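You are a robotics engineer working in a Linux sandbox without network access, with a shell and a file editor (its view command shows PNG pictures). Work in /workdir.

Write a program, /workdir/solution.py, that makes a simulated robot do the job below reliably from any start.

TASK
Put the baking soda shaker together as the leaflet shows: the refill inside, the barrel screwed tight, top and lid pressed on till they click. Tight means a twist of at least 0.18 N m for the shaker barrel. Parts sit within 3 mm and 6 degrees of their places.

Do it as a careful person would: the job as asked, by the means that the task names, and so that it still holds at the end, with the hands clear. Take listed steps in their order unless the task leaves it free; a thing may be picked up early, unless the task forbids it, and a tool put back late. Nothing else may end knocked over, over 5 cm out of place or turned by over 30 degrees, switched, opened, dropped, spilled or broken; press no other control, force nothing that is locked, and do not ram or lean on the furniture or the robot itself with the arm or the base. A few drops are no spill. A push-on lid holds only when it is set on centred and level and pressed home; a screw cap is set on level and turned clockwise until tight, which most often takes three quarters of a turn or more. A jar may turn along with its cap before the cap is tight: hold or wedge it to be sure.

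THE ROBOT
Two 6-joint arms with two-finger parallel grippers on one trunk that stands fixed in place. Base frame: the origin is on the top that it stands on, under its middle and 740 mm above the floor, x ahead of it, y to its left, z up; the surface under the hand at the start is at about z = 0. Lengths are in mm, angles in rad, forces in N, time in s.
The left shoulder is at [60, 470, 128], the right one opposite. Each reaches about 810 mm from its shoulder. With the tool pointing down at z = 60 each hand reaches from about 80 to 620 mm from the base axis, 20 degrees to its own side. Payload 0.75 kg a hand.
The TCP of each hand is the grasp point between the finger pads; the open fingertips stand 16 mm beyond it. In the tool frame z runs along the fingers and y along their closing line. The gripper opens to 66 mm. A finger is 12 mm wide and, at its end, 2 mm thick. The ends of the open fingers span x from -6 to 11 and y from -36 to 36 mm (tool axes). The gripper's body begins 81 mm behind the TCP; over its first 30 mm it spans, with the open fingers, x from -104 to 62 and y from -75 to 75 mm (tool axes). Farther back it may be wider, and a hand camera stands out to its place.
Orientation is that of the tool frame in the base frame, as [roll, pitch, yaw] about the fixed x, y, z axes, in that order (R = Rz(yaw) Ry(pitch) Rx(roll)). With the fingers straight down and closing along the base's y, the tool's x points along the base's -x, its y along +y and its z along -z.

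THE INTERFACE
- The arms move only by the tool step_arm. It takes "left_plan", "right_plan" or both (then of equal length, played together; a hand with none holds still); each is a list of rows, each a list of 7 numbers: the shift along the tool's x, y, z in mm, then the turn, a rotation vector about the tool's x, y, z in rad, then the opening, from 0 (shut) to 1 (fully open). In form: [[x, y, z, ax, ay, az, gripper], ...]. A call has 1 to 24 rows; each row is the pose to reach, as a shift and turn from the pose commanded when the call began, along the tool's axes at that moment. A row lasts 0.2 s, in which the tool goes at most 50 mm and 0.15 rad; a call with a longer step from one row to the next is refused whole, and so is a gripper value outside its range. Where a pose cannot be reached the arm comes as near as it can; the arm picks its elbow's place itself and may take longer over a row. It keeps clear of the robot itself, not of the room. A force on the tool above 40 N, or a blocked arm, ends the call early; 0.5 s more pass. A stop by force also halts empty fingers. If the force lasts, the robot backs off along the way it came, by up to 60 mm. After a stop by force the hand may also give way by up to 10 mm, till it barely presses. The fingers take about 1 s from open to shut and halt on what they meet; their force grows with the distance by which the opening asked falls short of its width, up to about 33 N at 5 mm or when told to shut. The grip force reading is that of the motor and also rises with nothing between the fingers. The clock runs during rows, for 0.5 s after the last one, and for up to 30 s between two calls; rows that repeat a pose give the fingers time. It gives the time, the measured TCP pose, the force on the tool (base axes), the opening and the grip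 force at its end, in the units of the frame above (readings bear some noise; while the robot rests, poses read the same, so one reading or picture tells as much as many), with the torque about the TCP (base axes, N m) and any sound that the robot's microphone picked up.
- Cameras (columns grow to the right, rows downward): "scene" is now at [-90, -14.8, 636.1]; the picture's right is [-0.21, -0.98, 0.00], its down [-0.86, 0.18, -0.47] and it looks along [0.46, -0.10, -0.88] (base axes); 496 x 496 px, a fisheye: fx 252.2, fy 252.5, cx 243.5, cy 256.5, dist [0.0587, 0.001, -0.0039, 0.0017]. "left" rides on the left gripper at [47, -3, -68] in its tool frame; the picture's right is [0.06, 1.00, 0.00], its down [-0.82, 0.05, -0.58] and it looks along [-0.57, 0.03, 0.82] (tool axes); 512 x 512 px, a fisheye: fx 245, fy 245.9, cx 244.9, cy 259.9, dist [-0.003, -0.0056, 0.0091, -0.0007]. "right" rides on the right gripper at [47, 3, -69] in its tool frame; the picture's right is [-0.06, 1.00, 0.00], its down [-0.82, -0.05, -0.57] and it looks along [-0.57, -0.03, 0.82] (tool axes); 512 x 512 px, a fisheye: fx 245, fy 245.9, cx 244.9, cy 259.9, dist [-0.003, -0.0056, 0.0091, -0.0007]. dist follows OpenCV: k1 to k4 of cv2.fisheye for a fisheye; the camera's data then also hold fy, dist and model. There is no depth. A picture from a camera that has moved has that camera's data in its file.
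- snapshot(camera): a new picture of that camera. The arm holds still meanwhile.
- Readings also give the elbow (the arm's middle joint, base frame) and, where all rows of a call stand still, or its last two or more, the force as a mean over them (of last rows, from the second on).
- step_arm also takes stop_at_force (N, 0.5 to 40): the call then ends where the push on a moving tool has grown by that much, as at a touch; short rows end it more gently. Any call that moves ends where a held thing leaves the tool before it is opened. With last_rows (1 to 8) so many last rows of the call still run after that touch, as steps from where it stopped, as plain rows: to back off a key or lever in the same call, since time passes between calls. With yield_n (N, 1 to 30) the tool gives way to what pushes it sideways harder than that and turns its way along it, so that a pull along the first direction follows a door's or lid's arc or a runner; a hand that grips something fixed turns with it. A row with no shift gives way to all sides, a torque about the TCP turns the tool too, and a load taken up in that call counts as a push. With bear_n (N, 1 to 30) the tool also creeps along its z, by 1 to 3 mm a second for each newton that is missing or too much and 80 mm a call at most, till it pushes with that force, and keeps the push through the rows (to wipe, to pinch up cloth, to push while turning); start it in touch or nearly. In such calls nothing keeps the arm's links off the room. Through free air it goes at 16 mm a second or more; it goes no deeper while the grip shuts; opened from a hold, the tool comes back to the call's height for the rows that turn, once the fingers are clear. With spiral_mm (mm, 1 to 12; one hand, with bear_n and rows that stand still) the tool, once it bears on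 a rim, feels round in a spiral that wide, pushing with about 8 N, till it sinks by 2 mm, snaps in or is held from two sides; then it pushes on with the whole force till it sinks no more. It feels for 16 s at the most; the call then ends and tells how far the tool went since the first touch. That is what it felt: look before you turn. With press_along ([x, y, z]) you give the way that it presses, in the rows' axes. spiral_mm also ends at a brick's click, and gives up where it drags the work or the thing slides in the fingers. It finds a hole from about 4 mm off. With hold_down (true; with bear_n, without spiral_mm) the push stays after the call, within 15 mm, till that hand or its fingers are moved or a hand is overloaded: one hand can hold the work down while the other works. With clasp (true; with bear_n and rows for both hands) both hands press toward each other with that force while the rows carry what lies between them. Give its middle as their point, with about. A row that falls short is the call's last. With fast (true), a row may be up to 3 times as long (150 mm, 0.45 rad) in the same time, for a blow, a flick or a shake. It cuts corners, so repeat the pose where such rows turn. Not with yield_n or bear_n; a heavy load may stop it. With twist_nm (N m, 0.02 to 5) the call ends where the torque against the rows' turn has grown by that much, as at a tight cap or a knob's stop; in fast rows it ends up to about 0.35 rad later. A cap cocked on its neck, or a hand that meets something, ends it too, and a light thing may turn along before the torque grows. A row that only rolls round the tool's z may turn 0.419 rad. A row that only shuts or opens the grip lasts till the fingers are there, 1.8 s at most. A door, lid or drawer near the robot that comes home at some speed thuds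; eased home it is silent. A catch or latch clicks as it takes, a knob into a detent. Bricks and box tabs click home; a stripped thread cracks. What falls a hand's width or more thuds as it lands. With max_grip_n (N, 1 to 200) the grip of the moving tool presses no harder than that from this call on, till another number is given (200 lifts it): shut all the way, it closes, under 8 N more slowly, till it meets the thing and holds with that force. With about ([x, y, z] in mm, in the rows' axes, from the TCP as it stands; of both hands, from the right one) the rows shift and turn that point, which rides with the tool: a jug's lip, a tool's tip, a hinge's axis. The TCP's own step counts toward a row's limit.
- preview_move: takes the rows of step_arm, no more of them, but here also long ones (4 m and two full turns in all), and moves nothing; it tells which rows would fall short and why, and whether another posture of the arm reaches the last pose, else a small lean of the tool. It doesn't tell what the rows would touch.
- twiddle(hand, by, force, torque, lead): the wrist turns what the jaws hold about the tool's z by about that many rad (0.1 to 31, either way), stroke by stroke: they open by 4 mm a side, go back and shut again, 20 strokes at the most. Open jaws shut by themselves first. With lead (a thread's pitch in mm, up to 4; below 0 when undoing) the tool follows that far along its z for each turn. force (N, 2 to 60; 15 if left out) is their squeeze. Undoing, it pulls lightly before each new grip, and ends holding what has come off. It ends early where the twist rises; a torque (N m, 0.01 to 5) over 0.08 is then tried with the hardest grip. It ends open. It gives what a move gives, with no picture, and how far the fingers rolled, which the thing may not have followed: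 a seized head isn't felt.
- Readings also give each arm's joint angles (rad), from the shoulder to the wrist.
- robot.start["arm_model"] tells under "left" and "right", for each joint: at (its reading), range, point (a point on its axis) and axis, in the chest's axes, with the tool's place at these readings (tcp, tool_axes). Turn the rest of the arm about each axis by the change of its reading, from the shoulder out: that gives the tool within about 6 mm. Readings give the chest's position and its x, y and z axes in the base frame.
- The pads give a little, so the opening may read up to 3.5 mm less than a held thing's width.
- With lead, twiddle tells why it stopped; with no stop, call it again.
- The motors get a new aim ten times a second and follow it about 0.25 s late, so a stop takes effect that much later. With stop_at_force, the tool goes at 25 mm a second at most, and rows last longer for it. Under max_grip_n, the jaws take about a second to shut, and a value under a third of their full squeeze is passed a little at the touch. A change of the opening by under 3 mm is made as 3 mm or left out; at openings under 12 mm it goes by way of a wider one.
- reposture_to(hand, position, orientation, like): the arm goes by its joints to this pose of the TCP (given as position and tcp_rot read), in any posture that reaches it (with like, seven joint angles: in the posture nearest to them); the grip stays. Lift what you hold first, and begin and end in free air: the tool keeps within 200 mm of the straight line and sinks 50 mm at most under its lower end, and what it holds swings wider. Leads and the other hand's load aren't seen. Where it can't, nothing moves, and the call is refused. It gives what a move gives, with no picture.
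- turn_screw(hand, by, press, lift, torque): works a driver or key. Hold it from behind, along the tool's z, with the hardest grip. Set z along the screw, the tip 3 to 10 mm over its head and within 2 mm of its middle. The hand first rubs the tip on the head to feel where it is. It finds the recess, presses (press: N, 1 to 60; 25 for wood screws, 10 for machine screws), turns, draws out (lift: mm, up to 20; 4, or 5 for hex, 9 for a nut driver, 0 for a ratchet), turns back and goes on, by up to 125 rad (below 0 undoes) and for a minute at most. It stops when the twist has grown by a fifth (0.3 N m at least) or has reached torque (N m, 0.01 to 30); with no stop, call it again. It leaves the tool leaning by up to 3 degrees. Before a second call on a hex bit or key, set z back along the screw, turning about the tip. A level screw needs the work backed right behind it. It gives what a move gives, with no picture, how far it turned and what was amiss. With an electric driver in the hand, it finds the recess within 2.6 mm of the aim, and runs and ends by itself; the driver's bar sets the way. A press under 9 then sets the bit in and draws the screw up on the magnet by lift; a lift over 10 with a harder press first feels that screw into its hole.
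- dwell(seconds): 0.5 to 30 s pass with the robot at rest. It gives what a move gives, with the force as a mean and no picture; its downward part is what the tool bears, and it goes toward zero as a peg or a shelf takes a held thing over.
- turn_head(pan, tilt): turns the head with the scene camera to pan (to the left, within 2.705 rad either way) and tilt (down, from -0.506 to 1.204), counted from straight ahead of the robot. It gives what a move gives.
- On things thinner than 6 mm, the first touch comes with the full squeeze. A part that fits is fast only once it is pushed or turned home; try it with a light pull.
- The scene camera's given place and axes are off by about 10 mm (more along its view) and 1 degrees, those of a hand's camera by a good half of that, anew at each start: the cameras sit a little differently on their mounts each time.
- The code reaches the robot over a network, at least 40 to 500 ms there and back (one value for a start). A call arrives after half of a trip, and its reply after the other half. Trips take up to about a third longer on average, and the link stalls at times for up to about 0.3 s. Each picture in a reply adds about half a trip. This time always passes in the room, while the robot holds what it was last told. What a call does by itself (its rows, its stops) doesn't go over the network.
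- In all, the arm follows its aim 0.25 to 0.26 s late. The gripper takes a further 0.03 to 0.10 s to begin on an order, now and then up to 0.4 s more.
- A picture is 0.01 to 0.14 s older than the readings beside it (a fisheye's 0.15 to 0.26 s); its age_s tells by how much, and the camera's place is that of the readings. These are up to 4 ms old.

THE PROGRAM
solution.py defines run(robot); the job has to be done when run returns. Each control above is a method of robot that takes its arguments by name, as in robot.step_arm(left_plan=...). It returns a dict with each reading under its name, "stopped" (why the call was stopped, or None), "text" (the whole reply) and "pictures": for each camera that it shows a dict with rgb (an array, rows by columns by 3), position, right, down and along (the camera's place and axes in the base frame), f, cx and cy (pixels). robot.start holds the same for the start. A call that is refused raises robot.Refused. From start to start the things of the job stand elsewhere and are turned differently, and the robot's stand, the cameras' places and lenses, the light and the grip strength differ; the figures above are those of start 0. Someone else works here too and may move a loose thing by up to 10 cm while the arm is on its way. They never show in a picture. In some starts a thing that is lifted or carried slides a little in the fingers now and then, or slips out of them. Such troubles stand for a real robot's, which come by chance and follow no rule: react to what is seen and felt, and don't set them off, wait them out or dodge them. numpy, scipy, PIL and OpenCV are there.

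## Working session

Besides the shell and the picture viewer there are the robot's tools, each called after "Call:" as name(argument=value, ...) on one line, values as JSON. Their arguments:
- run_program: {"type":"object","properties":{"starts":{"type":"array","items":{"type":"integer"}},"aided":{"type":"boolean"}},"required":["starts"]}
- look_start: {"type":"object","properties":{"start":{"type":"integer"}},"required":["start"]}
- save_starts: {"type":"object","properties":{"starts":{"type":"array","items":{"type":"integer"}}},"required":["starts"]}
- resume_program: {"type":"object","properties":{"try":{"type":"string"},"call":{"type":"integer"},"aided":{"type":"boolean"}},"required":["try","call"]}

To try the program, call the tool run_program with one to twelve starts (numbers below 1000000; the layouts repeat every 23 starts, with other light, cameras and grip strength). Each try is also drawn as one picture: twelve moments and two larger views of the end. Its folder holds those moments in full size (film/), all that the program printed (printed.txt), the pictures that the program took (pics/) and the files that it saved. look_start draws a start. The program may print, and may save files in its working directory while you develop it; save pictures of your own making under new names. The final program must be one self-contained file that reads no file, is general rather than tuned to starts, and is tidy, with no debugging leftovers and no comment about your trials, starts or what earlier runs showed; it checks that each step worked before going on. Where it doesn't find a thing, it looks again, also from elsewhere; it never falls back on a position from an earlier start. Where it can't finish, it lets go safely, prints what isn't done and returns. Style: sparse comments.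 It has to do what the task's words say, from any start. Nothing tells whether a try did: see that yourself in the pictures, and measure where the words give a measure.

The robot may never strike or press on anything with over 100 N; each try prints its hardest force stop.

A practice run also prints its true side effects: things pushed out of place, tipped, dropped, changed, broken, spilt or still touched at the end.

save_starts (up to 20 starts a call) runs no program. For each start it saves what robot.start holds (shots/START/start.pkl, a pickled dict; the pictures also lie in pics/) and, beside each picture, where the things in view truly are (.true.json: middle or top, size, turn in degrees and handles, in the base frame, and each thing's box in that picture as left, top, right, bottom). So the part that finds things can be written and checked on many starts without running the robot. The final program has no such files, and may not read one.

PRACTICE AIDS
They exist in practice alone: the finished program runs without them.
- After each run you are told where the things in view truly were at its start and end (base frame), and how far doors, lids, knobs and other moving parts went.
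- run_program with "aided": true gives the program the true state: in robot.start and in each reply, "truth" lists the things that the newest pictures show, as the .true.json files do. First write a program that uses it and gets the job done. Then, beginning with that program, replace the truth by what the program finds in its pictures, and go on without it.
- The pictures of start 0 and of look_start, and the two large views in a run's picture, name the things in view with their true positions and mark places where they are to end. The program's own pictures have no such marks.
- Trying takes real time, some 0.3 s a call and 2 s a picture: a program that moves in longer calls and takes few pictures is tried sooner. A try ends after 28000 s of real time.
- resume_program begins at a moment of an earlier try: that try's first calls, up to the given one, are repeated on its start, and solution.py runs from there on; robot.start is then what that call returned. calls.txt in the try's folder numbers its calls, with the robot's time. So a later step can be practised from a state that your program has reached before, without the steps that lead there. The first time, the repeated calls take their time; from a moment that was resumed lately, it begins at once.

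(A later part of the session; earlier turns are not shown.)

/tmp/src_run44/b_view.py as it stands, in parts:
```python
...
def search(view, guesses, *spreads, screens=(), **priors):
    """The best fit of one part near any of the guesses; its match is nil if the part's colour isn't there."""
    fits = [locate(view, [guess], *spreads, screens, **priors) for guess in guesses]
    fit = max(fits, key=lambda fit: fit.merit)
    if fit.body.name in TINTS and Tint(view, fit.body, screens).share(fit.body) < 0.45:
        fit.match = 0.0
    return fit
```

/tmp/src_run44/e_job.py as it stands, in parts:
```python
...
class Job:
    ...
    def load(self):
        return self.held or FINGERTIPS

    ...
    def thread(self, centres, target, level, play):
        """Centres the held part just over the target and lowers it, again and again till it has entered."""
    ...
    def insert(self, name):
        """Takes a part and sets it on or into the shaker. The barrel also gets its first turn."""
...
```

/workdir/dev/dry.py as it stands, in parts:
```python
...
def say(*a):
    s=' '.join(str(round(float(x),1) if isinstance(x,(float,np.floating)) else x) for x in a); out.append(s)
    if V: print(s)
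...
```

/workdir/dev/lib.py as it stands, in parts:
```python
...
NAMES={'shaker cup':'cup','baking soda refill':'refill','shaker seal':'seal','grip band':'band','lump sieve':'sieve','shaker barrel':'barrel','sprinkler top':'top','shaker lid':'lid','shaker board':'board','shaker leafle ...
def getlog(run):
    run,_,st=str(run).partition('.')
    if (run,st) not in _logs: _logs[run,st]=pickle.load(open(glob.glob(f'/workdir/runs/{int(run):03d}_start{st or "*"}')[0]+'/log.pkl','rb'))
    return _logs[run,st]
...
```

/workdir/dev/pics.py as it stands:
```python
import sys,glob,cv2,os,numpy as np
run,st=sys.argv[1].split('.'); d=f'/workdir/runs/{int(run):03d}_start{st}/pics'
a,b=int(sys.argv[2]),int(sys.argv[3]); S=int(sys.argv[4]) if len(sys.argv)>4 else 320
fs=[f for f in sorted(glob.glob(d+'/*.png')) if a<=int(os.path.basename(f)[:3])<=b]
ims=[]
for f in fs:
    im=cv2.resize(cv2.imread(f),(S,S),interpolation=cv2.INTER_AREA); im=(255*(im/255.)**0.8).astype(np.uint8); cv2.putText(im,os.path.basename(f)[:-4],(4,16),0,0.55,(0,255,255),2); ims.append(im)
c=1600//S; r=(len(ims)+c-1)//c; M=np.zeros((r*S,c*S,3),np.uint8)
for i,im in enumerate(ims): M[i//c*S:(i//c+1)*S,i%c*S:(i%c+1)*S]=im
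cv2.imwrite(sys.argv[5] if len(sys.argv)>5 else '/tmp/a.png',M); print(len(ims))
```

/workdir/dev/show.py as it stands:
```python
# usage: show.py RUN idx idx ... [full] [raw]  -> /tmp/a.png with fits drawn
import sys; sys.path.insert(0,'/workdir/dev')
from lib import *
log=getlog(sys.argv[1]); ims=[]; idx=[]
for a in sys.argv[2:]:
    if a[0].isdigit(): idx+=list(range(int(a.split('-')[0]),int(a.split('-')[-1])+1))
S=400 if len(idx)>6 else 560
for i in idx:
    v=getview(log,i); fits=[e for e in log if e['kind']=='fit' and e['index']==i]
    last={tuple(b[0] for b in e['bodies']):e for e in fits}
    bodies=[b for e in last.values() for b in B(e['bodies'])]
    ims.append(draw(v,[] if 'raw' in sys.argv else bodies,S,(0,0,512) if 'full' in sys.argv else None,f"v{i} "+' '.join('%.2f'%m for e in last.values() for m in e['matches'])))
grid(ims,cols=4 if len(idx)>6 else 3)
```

```bash
cd /workdir; python3 - <<'EOF'
import sys; sys.path.insert(0,'/workdir/dev')
from lib import *
np.set_printoptions(precision=3)
for run in ('45.111','45.110','45.109'):
  log=getlog(run); print(run)
  for e in log:
    if e['kind']=='call' and 'twist_nm' in e['args']:
        t={NAMES[x['name']]:x for x in e['reply'].get('truth',[])}
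        print(e['call'],[(n,t[n]['centre'],t[n]['yaw'],t[n]['tilt']) for n in ('cup','refill','barrel') if n in t], e['reply']['stopped'])
EOF
grep -h "force on the tool\|passed its limit" runs/*/say.txt | head; grep -l "passed its limit" runs/*/say.txt
```

```text
45.111
270 [('cup', [209.0, -9.0, 38.0], 6.0, 0), ('refill', [209.0, -9.0, 55.0], -149.0, 0), ('barrel', [209.0, -9.0, 91.0], -42.0, 0)] None
271 [('cup', [209.0, -9.0, 38.0], 6.0, 0), ('refill', [209.0, -9.0, 55.0], -150.0, 0), ('barrel', [209.0, -9.0, 91.0], -113.0, 0)] None
272 [('cup', [209.0, -9.0, 38.0], 6.0, 0), ('refill', [209.0, -9.0, 55.0], -150.0, 0), ('barrel', [209.0, -9.0, 90.0], 175.0, 0)] None
273 [('cup', [209.0, -9.0, 38.0], 6.0, 0), ('refill', [209.0, -9.0, 55.0], -150.0, 0), ('barrel', [209.0, -8.0, 90.0], 135.0, 0)] None
289 [('cup', [209.0, -8.0, 38.0], 5.0, 0), ('refill', [209.0, -9.0, 55.0], -150.0, 0), ('barrel', [209.0, -8.0, 89.0], 63.0, 0)] None
290 [('cup', [209.0, -8.0, 38.0], 5.0, 0), ('refill', [209.0, -9.0, 55.0], -150.0, 0), ('barrel', [209.0, -8.0, 89.0], -9.0, 0)] None
291 [('cup', [209.0, -8.0, 38.0], 5.0, 0), ('refill', [209.0, -9.0, 55.0], -150.0, 0), ('barrel', [209.0, -8.0, 88.0], -81.0, 0)] None
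292 [('cup', [209.0, -8.0, 38.0], 5.0, 0), ('refill', [209.0, -9.0, 55.0], -150.0, 0), ('barrel', [209.0, -8.0, 87.0], -153.0, 0)] None
293 [('cup', [209.0, -8.0, 38.0], 5.0, 0), ('refill', [209.0, -9.0, 55.0], -150.0, 0), ('barrel', [209.0, -8.0, 87.0], -176.0, 0)] None
306 [('cup', [208.0, -8.0, 38.0], 5.0, 0), ('refill', [208.0, -8.0, 55.0], -149.0, 0), ('barrel', [208.0, -8.0, 87.0], 122.0, 0)] None
307 [('cup', [208.0, -7.0, 38.0], 5.0, 0), ('refill', [208.0, -8.0, 55.0], -149.0, 0), ('barrel', [208.0, -7.0, 86.0], 50.0, 0)] None
308 [('cup', [207.0, -6.0, 38.0], -7.0, 0), ('refill', [207.0, -6.0, 55.0], -161.0, 0), ('barrel', [207.0, -6.0, 86.0], 11.0, 0)] stopped in row 6 (left hand): the torque grew by the amount asked; the commanded pose is now the measured one
45.110
229 [('cup', [268.0, -3.0, 38.0], 74.0, 0), ('refill', [268.0, -3.0, 55.0], -131.0, 0), ('barrel', [268.0, -3.0, 91.0], -120.0, 0)] None
230 [('cup', [268.0, -2.0, 38.0], 71.0, 1), ('refill', [268.0, -2.0, 55.0], -134.0, 1), ('barrel', [268.0, -2.0, 91.0], 168.0, 1)] None
231 [('cup', [268.0, -1.0, 39.0], 68.0, 1), ('refill', [269.0, -1.0, 56.0], -137.0, 1), ('barrel', [269.0, -2.0, 91.0], 97.0, 1)] None
232 [('cup', [269.0, -1.0, 38.0], 67.0, 1), ('refill', [269.0, -1.0, 55.0], -139.0, 1), ('barrel', [269.0, -2.0, 90.0], 49.0, 1)] None
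249 [('cup', [270.0, 1.0, 38.0], 65.0, 0), ('refill', [271.0, 1.0, 55.0], -140.0, 0), ('barrel', [270.0, 1.0, 89.0], -24.0, 0)] None
250 [('cup', [270.0, 0.0, 38.0], 65.0, 0), ('refill', [271.0, 1.0, 55.0], -140.0, 0), ('barrel', [270.0, 0.0, 89.0], -96.0, 0)] None
251 [('cup', [270.0, 1.0, 38.0], 65.0, 0), ('refill', [271.0, 1.0, 55.0], -140.0, 0), ('barrel', [270.0, 1.0, 88.0], -168.0, 0)] None
252 [('cup', [270.0, 1.0, 38.0], 65.0, 0), ('refill', [271.0, 1.0, 55.0], -140.0, 0), ('barrel', [270.0, 0.0, 87.0], 120.0, 0)] None
253 [('cup', [270.0, 1.0, 38.0], 65.0, 0), ('refill', [270.0, 1.0, 55.0], -140.0, 0), ('barrel', [270.0, 0.0, 87.0], 89.0, 0)] None
265 [('cup', [270.0, 1.0, 38.0], 65.0, 0), ('refill', [271.0, 1.0, 55.0], -140.0, 0), ('barrel', [270.0, 1.0, 87.0], 17.0, 0)] None
266 [('cup', [270.0, 1.0, 38.0], 65.0, 0), ('refill', [271.0, 1.0, 55.0], -140.0, 0), ('barrel', [270.0, 1.0, 86.0], -55.0, 0)] None
267 [('cup', [269.0, 1.0, 38.0], 61.0, 0), ('refill', [269.0, 2.0, 55.0], -144.0, 0), ('barrel', [269.0, 1.0, 86.0], -67.0, 0)] stopped in row 4 (left hand): the torque grew by the amount asked; the commanded pose is now the measured one
45.109
196 [('cup', [263.0, -2.0, 38.0], -180.0, 1), ('refill', [263.0, -3.0, 55.0], 179.0, 1), ('barrel', [263.0, -3.0, 92.0], -110.0, 1)] None
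197 [('cup', [264.0, -3.0, 38.0], 179.0, 0), ('refill', [263.0, -3.0, 55.0], 178.0, 0), ('barrel', [264.0, -3.0, 91.0], 179.0, 0)] None
198 [('cup', [264.0, -3.0, 38.0], 179.0, 0), ('refill', [263.0, -3.0, 55.0], 178.0, 0), ('barrel', [264.0, -3.0, 90.0], 107.0, 0)] None
199 [('cup', [263.0, -2.0, 38.0], 179.0, 0), ('refill', [263.0, -3.0, 55.0], 178.0, 0), ('barrel', [263.0, -3.0, 90.0], 67.0, 0)] None
214 [('cup', [264.0, -2.0, 38.0], 179.0, 0), ('refill', [263.0, -2.0, 55.0], 178.0, 0), ('barrel', [264.0, -2.0, 89.0], -6.0, 0)] None
215 [('cup', [264.0, -2.0, 38.0], 179.0, 0), ('refill', [263.0, -2.0, 55.0], 178.0, 0), ('barrel', [263.0, -2.0, 89.0], -78.0, 0)] None
216 [('cup', [264.0, -2.0, 38.0], 179.0, 0), ('refill', [263.0, -2.0, 55.0], 178.0, 0), ('barrel', [264.0, -2.0, 88.0], -149.0, 0)] None
217 [('cup', [264.0, -2.0, 38.0], 179.0, 0), ('refill', [263.0, -2.0, 55.0], 178.0, 0), ('barrel', [263.0, -2.0, 87.0], 139.0, 0)] None
218 [('cup', [263.0, -2.0, 38.0], 179.0, 0), ('refill', [263.0, -2.0, 55.0], 177.0, 0), ('barrel', [263.0, -2.0, 87.0], 107.0, 0)] None
229 [('cup', [264.0, -2.0, 38.0], 179.0, 0), ('refill', [263.0, -2.0, 55.0], 178.0, 0), ('barrel', [263.0, -2.0, 87.0], 35.0, 0)] None
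230 [('cup', [264.0, -2.0, 38.0], 179.0, 0), ('refill', [263.0, -2.0, 55.0], 178.0, 0), ('barrel', [264.0, -2.0, 86.0], -37.0, 0)] None
231 [('cup', [262.0, -2.0, 38.0], 178.0, 0), ('refill', [261.0, -2.0, 55.0], 176.0, 0), ('barrel', [262.0, -2.0, 86.0], -46.0, 0)] stopped in row 4 (left hand): the torque grew by the amount asked; the commanded pose is now the measured one
[188 277s v15]   < step_arm ['stopped in row 4 (left hand): the force on the tool passed its limit at 50 N (the readings are from after the stop); the commanded pose is now the measured one']
[188 272s v16]   < step_arm ['stopped in row 5 (left hand): the force on the tool passed its limit at 53 N (the readings are from after the stop); the commanded pose is now the measured one']
[287 496s v73]   < step_arm ['stopped in row 3 (right hand): the force on the tool passed its limit at 40 N (the readings are from after the stop); the commanded pose is now the measured one']
runs/026_start19/say.txt
runs/031_start19/say.txt
runs/037_start7/say.txt
```

```bash
cd /workdir
cat dev/dry.py; python3 - <<'EOF'
import sys; sys.path.insert(0,'/workdir/dev')
from lib import *
np.set_printoptions(precision=2)
s=pickle.load(open('shots/0/start.pkl','rb'))
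class R: start=s
for side in ('left','right'):
    a=Arm(R,side); print(a.limits.T); print(a.axes); print(a.pivots)
import re,collections
first=collections.defaultdict(list); allm=collections.defaultdict(list)
for f in glob.glob('runs/04[35]_start*/say.txt')+glob.glob('runs/039_start*/say.txt'):
    prev=''
    for l in open(f):
        m=re.search(r'find (\w+) ([\d.]+) moved',l)
        if m:
            allm[m[1]].append(float(m[2]))
            if 'travel' in prev: first[m[1]].append(float(m[2]))
        prev=l
for n in ORDER: print(n,len(first[n]),np.sort(first[n])[:8],'all',len(allm[n]),np.sort(allm[n])[:10])
EOF
```

```text
# kinematic dry run of the plan on all layouts: python3 dev/dry.py [layouts] [-v] [seed=N]
import sys,time; sys.path.insert(0,'/workdir/dev')
import lib
from lib import *
G=lib.__dict__
V='-v' in sys.argv
seed=[int(a[5:]) for a in sys.argv if a.startswith('seed=')]
out=[]
def say(*a):
    s=' '.join(str(round(float(x),1) if isinstance(x,(float,np.floating)) else x) for x in a); out.append(s)
    if V: print(s)
G['SAY']=say
for n in ('TRUE','REL','PEEK','CHECK'): G[n]=lambda *a:''
class R:
    class Refused(Exception): pass
def truth(k):
    T=json.load(open('/workdir/dev/layouts.json'))[str(k)]
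    b=T['board']; board=Board(np.array(b['centre'][:2],float),np.radians((b['yaw']+45)%90-45)); parts={}
    for n in ORDER:
        t=T[n]; c=np.array(t['centre'],float)
        if t['tilt']>60: ax=np.array([-1.,0,0]); ax=rot(UP*np.radians(t['yaw']+90))@ax
        else: ax=unit(UP+np.tan(np.radians(t['tilt']))*board.outward(c))
        parts[n]=Body(n,c-ax*SHAPES[n].height/2,ax)
    return board,parts
def setq(a,q): a.q=np.array(q); a.p,a.R,_=a.forward(a.q)
def follow(a,path,pushes=0,rest=0,**o):
    job=a.job; old=a.q; setq(a,path[-1]); a.heard='snap'
    job.rows+=len(path); job.calls+=1
    if job.held is not None and job.carried.foot[2]<BOARD_TOP-3 and job.carried.axis[2]>0.99 and a.p[2]<a.forward(old)[0][2]: setq(a,old)
    return True
def set_grip(a,w,f=200): a.width=(45.9 if w==48.9 or w==49 else w) if w>0 else 52.
Arm.follow=follow; Arm.set_grip=set_grip; Arm.jump=setq; Arm.look=lambda a:type('V',(),dict(eye=a.p)); Arm.learn=lambda a:None
def tune(a,s,b): a.tuned=True; return True
Arm.tune=tune
G['foot_first']=lambda v,b:b
def find(j,g,*a): return j.parts.get(g[0].name,g[0]) if g[0].name not in ORDER[:j.count] else g[0]
Job.find=find
Job.see_held=lambda j,*a:None
Job.see_stack=lambda j,*a:{b.name:b.top for b in j.stack}
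def survey(j,n):
    j.park()
    if j.held is not None: raise SystemExit('held')
Job.survey=survey
def turn(j,push): j.upright_posture(); q=j.arm.q.copy(); q[5]=-2.7*j.arm.sign; setq(j.arm,q); j.turns+=1; return j.turns>2
Job.turn=turn
G['search']=lambda v,g,*a,**k:Fit([g[0]],1,1)
class Tint_:
    def __init__(s,*a): pass
    def fit(s,g): return g[0]
    def share(s,b): return 1
G['Tint']=Tint_
G['fit_tints']=lambda t,g:g[0]
def dry(k,rng=None):
    r=R(); r.start=pickle.load(open(f'/workdir/shots/{k}/start.pkl','rb')); job=Job(r); job.rows=job.calls=job.turns=0
    job.board,job.parts=truth(k); out.clear()
    if rng is not None:
        for _ in range(100):
            n=ORDER[rng.integers(8)]; b=job.parts[n]; d=rot(UP*rng.uniform(0,7))[:,0]*rng.uniform(55,100); m=b.middle+d
            if b.axis[2]>0.5: b=job.board.stand(n,m); 
            else: b=b.moved(d)
            if all(norm((o.middle-m)[:2])>70 for o in job.parts.values() if o.name!=n) and (norm(m[:2]-np.array([[0,0],[60,470],[60,-470]]))>[85,140,140]).all() and m[0]>0 and (job.board.bears(b) if b.axis[2]>0.5 else job.board.inside(m)<-45): job.parts[n]=b; break
        out.append(f'MOVED {n} {np.round(m)}')
    for a in job.arms: a.job=job; setq(a,a.posture(a.home,downward(0.)))
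    t=time.time()
    for a in job.arms: job.use(a); job.travel(np.array([290.0, 170.0 * a.sign, 270.0]), downward(0.0))
    try:
        for n in ORDER: job.set_cup() if n=='cup' else job.add(n)
        job.park(); res='ok'
    except Failed as e: res=f'FAIL {n}: {e}'
    rooms=[(float(s.split('room')[1].split()[0]),s.split()[2] if s.startswith('grip plan') else 'travel') for s in out if 'room' in s]
    print(k,res,'site',job.cup.foot[:2].round() if job.cup else None,'picks',sum(s.startswith('grip plan') for s in out),'rows',job.rows,'tight',[x for x in rooms if x[0]<10],'leans',[(s.split()[2],s.split()[7]) for s in out if s.startswith('grip plan') and float(s.split()[7])>1],[s for s in out if s.startswith('MOVED')],'%.0fs'%(time.time()-t),flush=True)
    return job
if __name__=='__main__':
    for k in [int(a) for a in sys.argv[1:] if a.isdigit()] or range(23):
        for s in seed or [None]: dry(k,None if s is None else np.random.default_rng(s*100+k))
[[-3.05 -1.82  0.03 -3.05 -1.83 -3.05]
 [ 3.05  1.22  3.11  3.05  2.2   3.05]]
[[ 0.    0.   -1.  ]
 [-0.04  1.    0.  ]
 [-0.04  1.    0.  ]
 [-1.   -0.04 -0.09]
 [-0.04  1.   -0.  ]
 [ 0.01  0.    1.  ]]
[[ 60.  470.   80. ]
 [ 60.  470.  128. ]
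 [ 22.6 468.3 431.6]
 [221.6 477.2 449.1]
 [321.1 481.6 457.8]
 [319.6 481.6 353.1]]
[[-3.05 -1.82  0.03 -3.05 -1.83 -3.05]
 [ 3.05  1.22  3.11  3.05  2.2   3.05]]
[[ 0.    0.    1.  ]
 [ 0.    1.    0.  ]
 [ 0.    1.    0.  ]
 [ 1.   -0.   -0.09]
 [ 0.    1.   -0.  ]
 [-0.02 -0.   -1.  ]]
[[  60.  -470.    80. ]
 [  60.  -470.   128. ]
 [  99.6 -470.1  431.3]
 [ 298.8 -470.4  412.5]
 [ 398.3 -470.5  403. ]
 [ 396.7 -470.7  298.3]]
cup 91 [0.07 0.14 0.58 0.59 0.61 0.64 0.65 0.67] all 640 [0.07 0.14 0.31 0.33 0.37 0.43 0.44 0.46 0.49 0.5 ]
refill 34 [0.12 0.52 0.57 0.6  0.64 0.65 0.65 0.65] all 135 [0.12 0.51 0.52 0.52 0.53 0.53 0.53 0.53 0.54 0.54]
seal 30 [0.32 0.6  0.64 0.65 0.67 0.67 0.68 0.69] all 125 [0.32 0.58 0.6  0.63 0.64 0.65 0.65 0.67 0.67 0.67]
barrel 52 [0.52 0.56 0.56 0.58 0.59 0.59 0.59 0.6 ] all 162 [0.52 0.56 0.56 0.56 0.57 0.58 0.58 0.58 0.59 0.59]
band 41 [0.45 0.51 0.53 0.68 0.69 0.69 0.69 0.7 ] all 170 [0.4  0.4  0.41 0.42 0.42 0.43 0.44 0.45 0.47 0.48]
sieve 32 [0.09 0.66 0.67 0.68 0.69 0.7  0.71 0.71] all 131 [0.09 0.65 0.66 0.66 0.66 0.66 0.66 0.67 0.68 0.68]
top 29 [0.51 0.52 0.57 0.61 0.62 0.64 0.66 0.67] all 118 [0.49 0.51 0.51 0.52 0.54 0.55 0.57 0.57 0.58 0.58]
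lid 34 [0.   0.   0.7  0.7  0.72 0.73 0.74 0.74] all 135 [0.   0.   0.   0.69 0.7  0.7  0.7  0.7  0.71 0.72]
```

```bash
cd /workdir; for f in runs/03[6-9]_start*/say.txt runs/04[35]_start*/say.txt; do grep -H -A7 "FAILED.*Dropped" $f | grep "Dropped\|survey" | cut -c1-420; done; for s in 106:86 106:122 107:152 107:432 113:316 114:101 111:108 111:390; do echo $s; done >/dev/null; python3 dev/pics.py 44.107 128 160 266 /tmp/a1.png; python3 dev/pics.py 44.107 415 440 266 /tmp/a2.png;  python3 dev/pics.py 44.113 295 322 266 /tmp/a3.png; python3 dev/pics.py 44.106 73 125 266 /tmp/a4.png; python3 -c "
import cv2,numpy as np
cv2.imwrite('/tmp/a.png',np.vstack([cv2.imread(f'/tmp/a{i}.png') for i in (1,2,3)]))"
```

```text
runs/039_start72/say.txt:[122 186s v39] FAILED seal Dropped('the seal is no longer in the fingers')
runs/039_start72/say.txt-[130 197s v40] survey cup[201.   8.  38.]t0 T(200,8,38 t0 y67) seal[294. 155.  13.]t0 T(290,154,13 t0 y-13) barrel[193. 149.  38.]t0 T(192,148,38 t0 y-34) band[ 312. -413.   22.]t15 T(312,-413,22 t17 y-92) sieve[300. -84.  16.]t0 T(299,-84,17 t0 y-2) top[ 203. -321.   24.]t0 T(203,-320,25 t0 y-117) lid[ 271. -231.   15.]t0 T(269,-229,15 t0 y-14)
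runs/039_start79/say.txt:[130 222s v38] FAILED seal Dropped('the seal is no longer in the fingers')
runs/039_start79/say.txt-[138 235s v39] survey cup[265.  -9.  38.]t0 T(266,-9,38 t0 y-41) seal[311. 118.  13.]t0 T(311,119,13 t0 y-85) barrel[211. 207.  38.]t0 T(213,206,38 t0 y-101) band[ 175. -324.   23.]t0 T(175,-325,23 t0 y161) sieve[ 249. -145.   16.]t0 T(248,-146,17 t0 y-109) top[155. -98.  23.]t15 T(155,-100,23 t15 y116) lid[ 320. -388.   15.]t0 T(317,-387,15 t0 y-105)
runs/039_start79/say.txt:[167 276s v49] FAILED seal Dropped('the seal is no longer in the fingers')
runs/039_start79/say.txt-[176 291s v50] survey cup[268.  -9.  38.]t0 T(266,-9,38 t0 y-41) barrel[212. 210.  38.]t0 T(213,206,38 t0 y-101) band[ 175. -324.   23.]t0 T(175,-325,23 t0 y161) sieve[ 249. -145.   16.]t0 T(248,-146,17 t0 y-109) top[155. -98.  23.]t15 T(155,-100,23 t15 y116) lid[ 320. -388.   15.]t0 T(317,-387,15 t0 y-105)
runs/039_start83/say.txt:[177 230s v53] FAILED seal Dropped('the seal is no longer in the fingers')
runs/039_start83/say.txt-[184 241s v54] survey cup[211.  10.  38.]t0 T(210,10,38 t0 y89) barrel[150. 144.  35.]t13 T(150,143,35 t14 y-4) band[ 275. -362.   23.]t0 T(275,-363,23 t0 y-64) sieve[245. 204.  16.]t0 T(244,202,17 t0 y-173) top[ 248. -244.   24.]t0 T(249,-243,25 t0 y-105) lid[ 252. -103.   15.]t0 T(252,-104,15 t0 y-154)
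runs/039_start83/say.txt-[186 244s v55] survey cup[211.  10.  38.]t0 T(210,10,38 t0 y89) barrel[150. 144.  35.]t13 T(150,143,35 t14 y-4) band[ 275. -362.   23.]t0 T(275,-363,23 t0 y-64) sieve[245. 204.  16.]t0 T(244,202,17 t0 y-173) top[ 248. -244.   24.]t0 T(249,-243,25 t0 y-105) lid[ 252. -103.   15.]t0 T(252,-104,15 t0 y-154)
runs/039_start83/say.txt-[188 248s v56] survey cup[211.  10.  38.]t0 T(210,10,38 t0 y89) seal[474. 662.   4.]t0 T(290,462,206 t12 y61) barrel[150. 144.  35.]t13 T(150,143,35 t14 y-4) band[ 275. -362.   23.]t0 T(275,-363,23 t0 y-64) sieve[245. 204.  16.]t0 T(244,202,17 t0 y-173) top[ 248. -244.   24.]t0 T(249,-243,25 t0 y-105) lid[ 252. -103.   15.]t0 T(252,-104,15 t0 y-154)
runs/039_start85/say.txt:[44 50s v10] FAILED cup Dropped('it slipped out of the fingers')
runs/039_start85/say.txt-[52 58s v11] survey cup[ 219. -105.   38.]t0 T(219,-106,38 t0 y123) refill[ 319. -166.   50.]t0 T(318,-165,50 t0 y141) seal[239. 242.  13.]t0 T(239,242,13 t0 y-96) barrel[151. 154.  36.]t16 T(152,153,36 t15 y-51) band[ 229. -200.   23.]t0 T(230,-200,23 t0 y-90) sieve[  17. -142.    8.]t0 T(20,-143,8 t0 y169) top[ 264. -291.   24.]t0 T(263,-291,25 t0 y75) lid[308. 134.  15.]t0 T(308,134,15 t0 
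runs/039_start85/say.txt:[322 428s v85] FAILED sieve Dropped('it slipped out of the fingers')
runs/039_start85/say.txt-[330 437s v86] survey cup[212.   6.  38.]t0 T(213,5,38 t0 y170) sieve[  19. -142.    8.]t0 T(23,-145,8 t0 y169) top[ 264. -291.   24.]t0 T(263,-291,25 t0 y75) lid[308. 134.  15.]t0 T(308,134,15 t0 y133)
runs/043_start92/say.txt:[329 442s v85] FAILED sieve Dropped('it slipped out of the fingers')
runs/043_start92/say.txt-[336 450s v86] survey cup[208.  10.  38.]t0  sieve[318.  80.  16.]t0  top[ 224. -272.   24.]t0  lid[ 144. -141.    6.]t0 
runs/043_start94/say.txt:[116 156s v36] FAILED refill Dropped('it slipped out of the fingers')
runs/043_start94/say.txt-[123 164s v37] survey cup[208.  -4.  38.]t0  refill[207. 162.  30.]t90  barrel[304. 147.  38.]t0  band[428. 172.  23.]t0  sieve[ 159. -163.   15.]t21  top[ 248. -339.   24.]t0  lid[ 306. -118.   15.]t0 
runs/045_start105/say.txt:[209 257s v59] FAILED cup Dropped('the band is no longer in the fingers')
runs/045_start105/say.txt-[216 266s v60] survey cup[238.   5.  38.]t0 T(238,7,38 t0 y144) refill[216. 372.  50.]t0 T(215,370,50 t0 y-179) seal[252. 240.  13.]t0 T(251,240,13 t0 y112) barrel[149. 261.  35.]t13 T(150,260,35 t14 y169) band[111.  53.  14.]t0 T(112,55,14 t0 y138) sieve[ 156. -179.   14.]t18 T(156,-179,14 t20 y80) top[ 210. -293.   24.]t0 T(211,-293,25 t0 y142) lid[ 349. -111.   15.]t0 T(348,-109,15 t0 y-1
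runs/045_start105/say.txt-[219 271s v61] survey cup[238.   5.  38.]t0 T(238,7,38 t0 y144) refill[216. 372.  50.]t0 T(215,370,50 t0 y-179) seal[252. 240.  13.]t0 T(251,240,13 t0 y112) barrel[149. 261.  35.]t13 T(150,260,35 t14 y169) band[111.  53.  14.]t0 T(112,55,14 t0 y138) sieve[ 156. -179.   14.]t18 T(156,-179,14 t20 y80) top[ 210. -292.   24.]t0 T(211,-293,25 t0 y142) lid[ 349. -111.   15.]t0 T(348,-109,15 t0 y-1
runs/045_start109/say.txt:[336 440s v93] FAILED top Dropped('it slipped out of the fingers')
runs/045_start109/say.txt-[343 448s v94] survey cup[262.  -0.  38.]t0 T(264,-3,38 t0 y178) top[ 295. -146.   24.]t0 T(289,-144,25 t180 y-3) lid[138. -65.  11.]t13 T(139,-66,12 t14 y-157)
10
7
10
11
```

View /tmp/a.png

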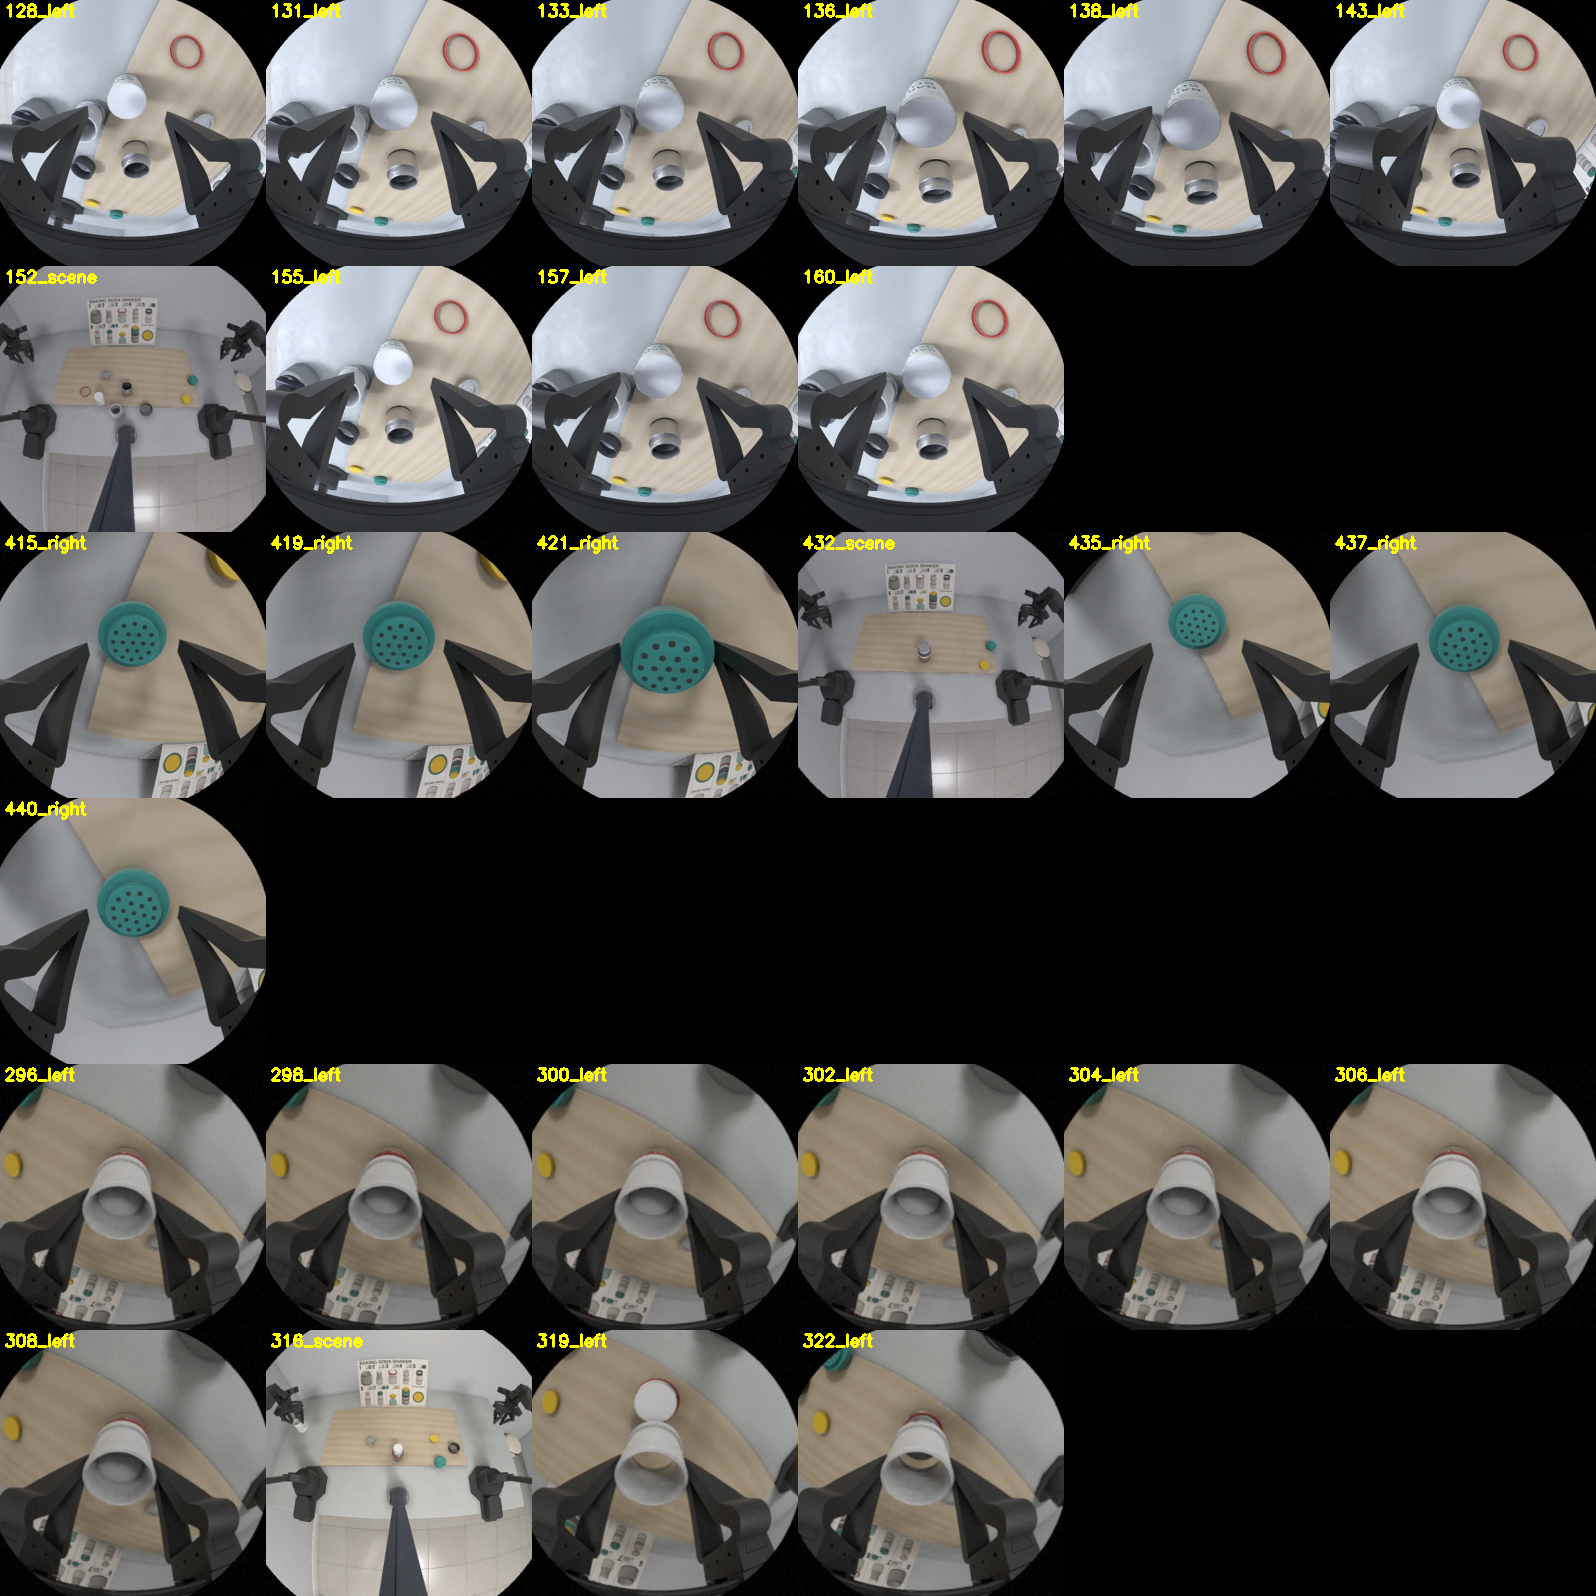

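```bash
cd /workdir; python3 dev/show.py 45.109 95 96 98 99 89 90; cp /tmp/a.png /tmp/b.png;  python3 dev/show.py 45.109 95 96 98 raw; python3 -c "
import cv2,numpy as np
cv2.imwrite('/tmp/a.png',np.vstack([cv2.imread('/tmp/a.png'),cv2.imread('/tmp/b.png')]))"; grep -A14 "grip plan refill" runs/043_start97/say.txt | head -40 | cut -c1-170
```

```text
[103 171s v32] grip plan refill left room 21.14 lean 54.43 q [1.1 0.4 1.9 0.5 1.2 0.8]
[103 171s v32] travel left [174.9 131.3  80.1] room 28.55 z 110.0 8
[107 178s v33]   find refill 0.6 moved [ 0.6 -0.2 -0.8] ang 4.13 tool [ 63.    6.8 114.6] 
[107 178s v33]   label -0.02 0.65
[107 178s v33] grip plan refill left room 18.2 lean 54.43 q [ 1.9  0.3  2.1 -0.7  1.1 -0.9]
[107 178s v33] travel left [ 25.5 136.   82.6] room 18.61 z 80.52 63
[112 197s v34]   find refill 0.52 moved [ 2.3  1.8 -9.8] ang 3.02 tool [ 60.5  -1.8 121.4] 
[112 197s v34]   label 0.56 -0.03
[114 200s v35]   find refill 0.53 moved [-0.6 -0.2  2.9] ang 1.92 tool [59.2 -0.4 91.2] 
[117 203s v36]   find refill 0.58 moved [-1.  -0.4  6.6] ang 0.86 tool [64.   2.  79.6] 
[119 206s v37]   find refill 0.52 moved [-0.2 -0.1  0.4] ang 0.36 tool [61.2  0.4 48.7] 
[119 206s v37]   miss [ 0.7  0.6 -0.3]
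[121 211s v37] gripped refill 41.9 8.6
[123 213s v38]   held refill 0.58 foot [61.4  0.4 48.2] axis [-45.7  -0.2] w 41.9
[123 213s v38] travel left [216.3 159.8 112. ] room 21.47 z 108.28 25
[127 222s v39]   held refill 0.67 foot [61.3  0.5 48.9] axis [-45.1  -0.4] w 41.9
[129 226s v39]   down [216.1 160.1   9.4] [ 5.8 -3.6 10.2]
[131 230s v39] grip plan refill left room 76.2 lean 0.0 q [ 1.1  0.1  1.9 -0.1  1.1  0. ]
[131 230s v39] travel left [217.  158.4 141.4] room 26.64 z 120.24 25
[135 238s v40]   find refill 0.66 moved [-1.  -0.2 -2. ] ang 0.75 tool [  3.   -1.  134.4] 
[137 241s v41]   find refill 0.53 moved [0.6 0.1 1. ] ang 0.24 tool [  1.2   0.8 105.8] 
[141 245s v42]   find refill 0.57 moved [-0.7 -0.4 -0.9] ang 0.78 tool [  1.7  -2.5 104. ] 
[143 248s v43]   find refill 0.55 moved [ 0.9 -1.   0.6] ang 0.88 tool [ 1.2  0.2 78.3] 
[146 252s v44]   find refill 0.54 moved [ 0.3  0.  -0.1] ang 0.11 tool [ 0.6 -1.9 78. ] 
[148 254s v45]   find refill 0.55 moved [-0.1  0.4 -0.2] ang 0.13 tool [ 4.3 -1.5 80.1] 
[148 254s v45]   miss [1.4 0.1 1.1]
[150 258s v45] gripped refill 42.5 8.3
[152 260s v46]   held refill 0.54 foot [ 5.9  0.8 81.3] axis [-1.3 -0.5] w 42.5
[152 260s v46] CHECK holding refill
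[152 260s v46] travel left [289.3  36.6 163.3] room 21.76 z 170.0 17
[156 269s v47]   held refill 0.6 foot [ 7.   0.4 80.6] axis [-1.9 -0.5] w 42.5
[156 269s v47]   stack 0.78 moved [ 0.2 -0.4  0.4] cup [244.7   5.4   8.6] [ 0.2 -0.1] side [0.]
```

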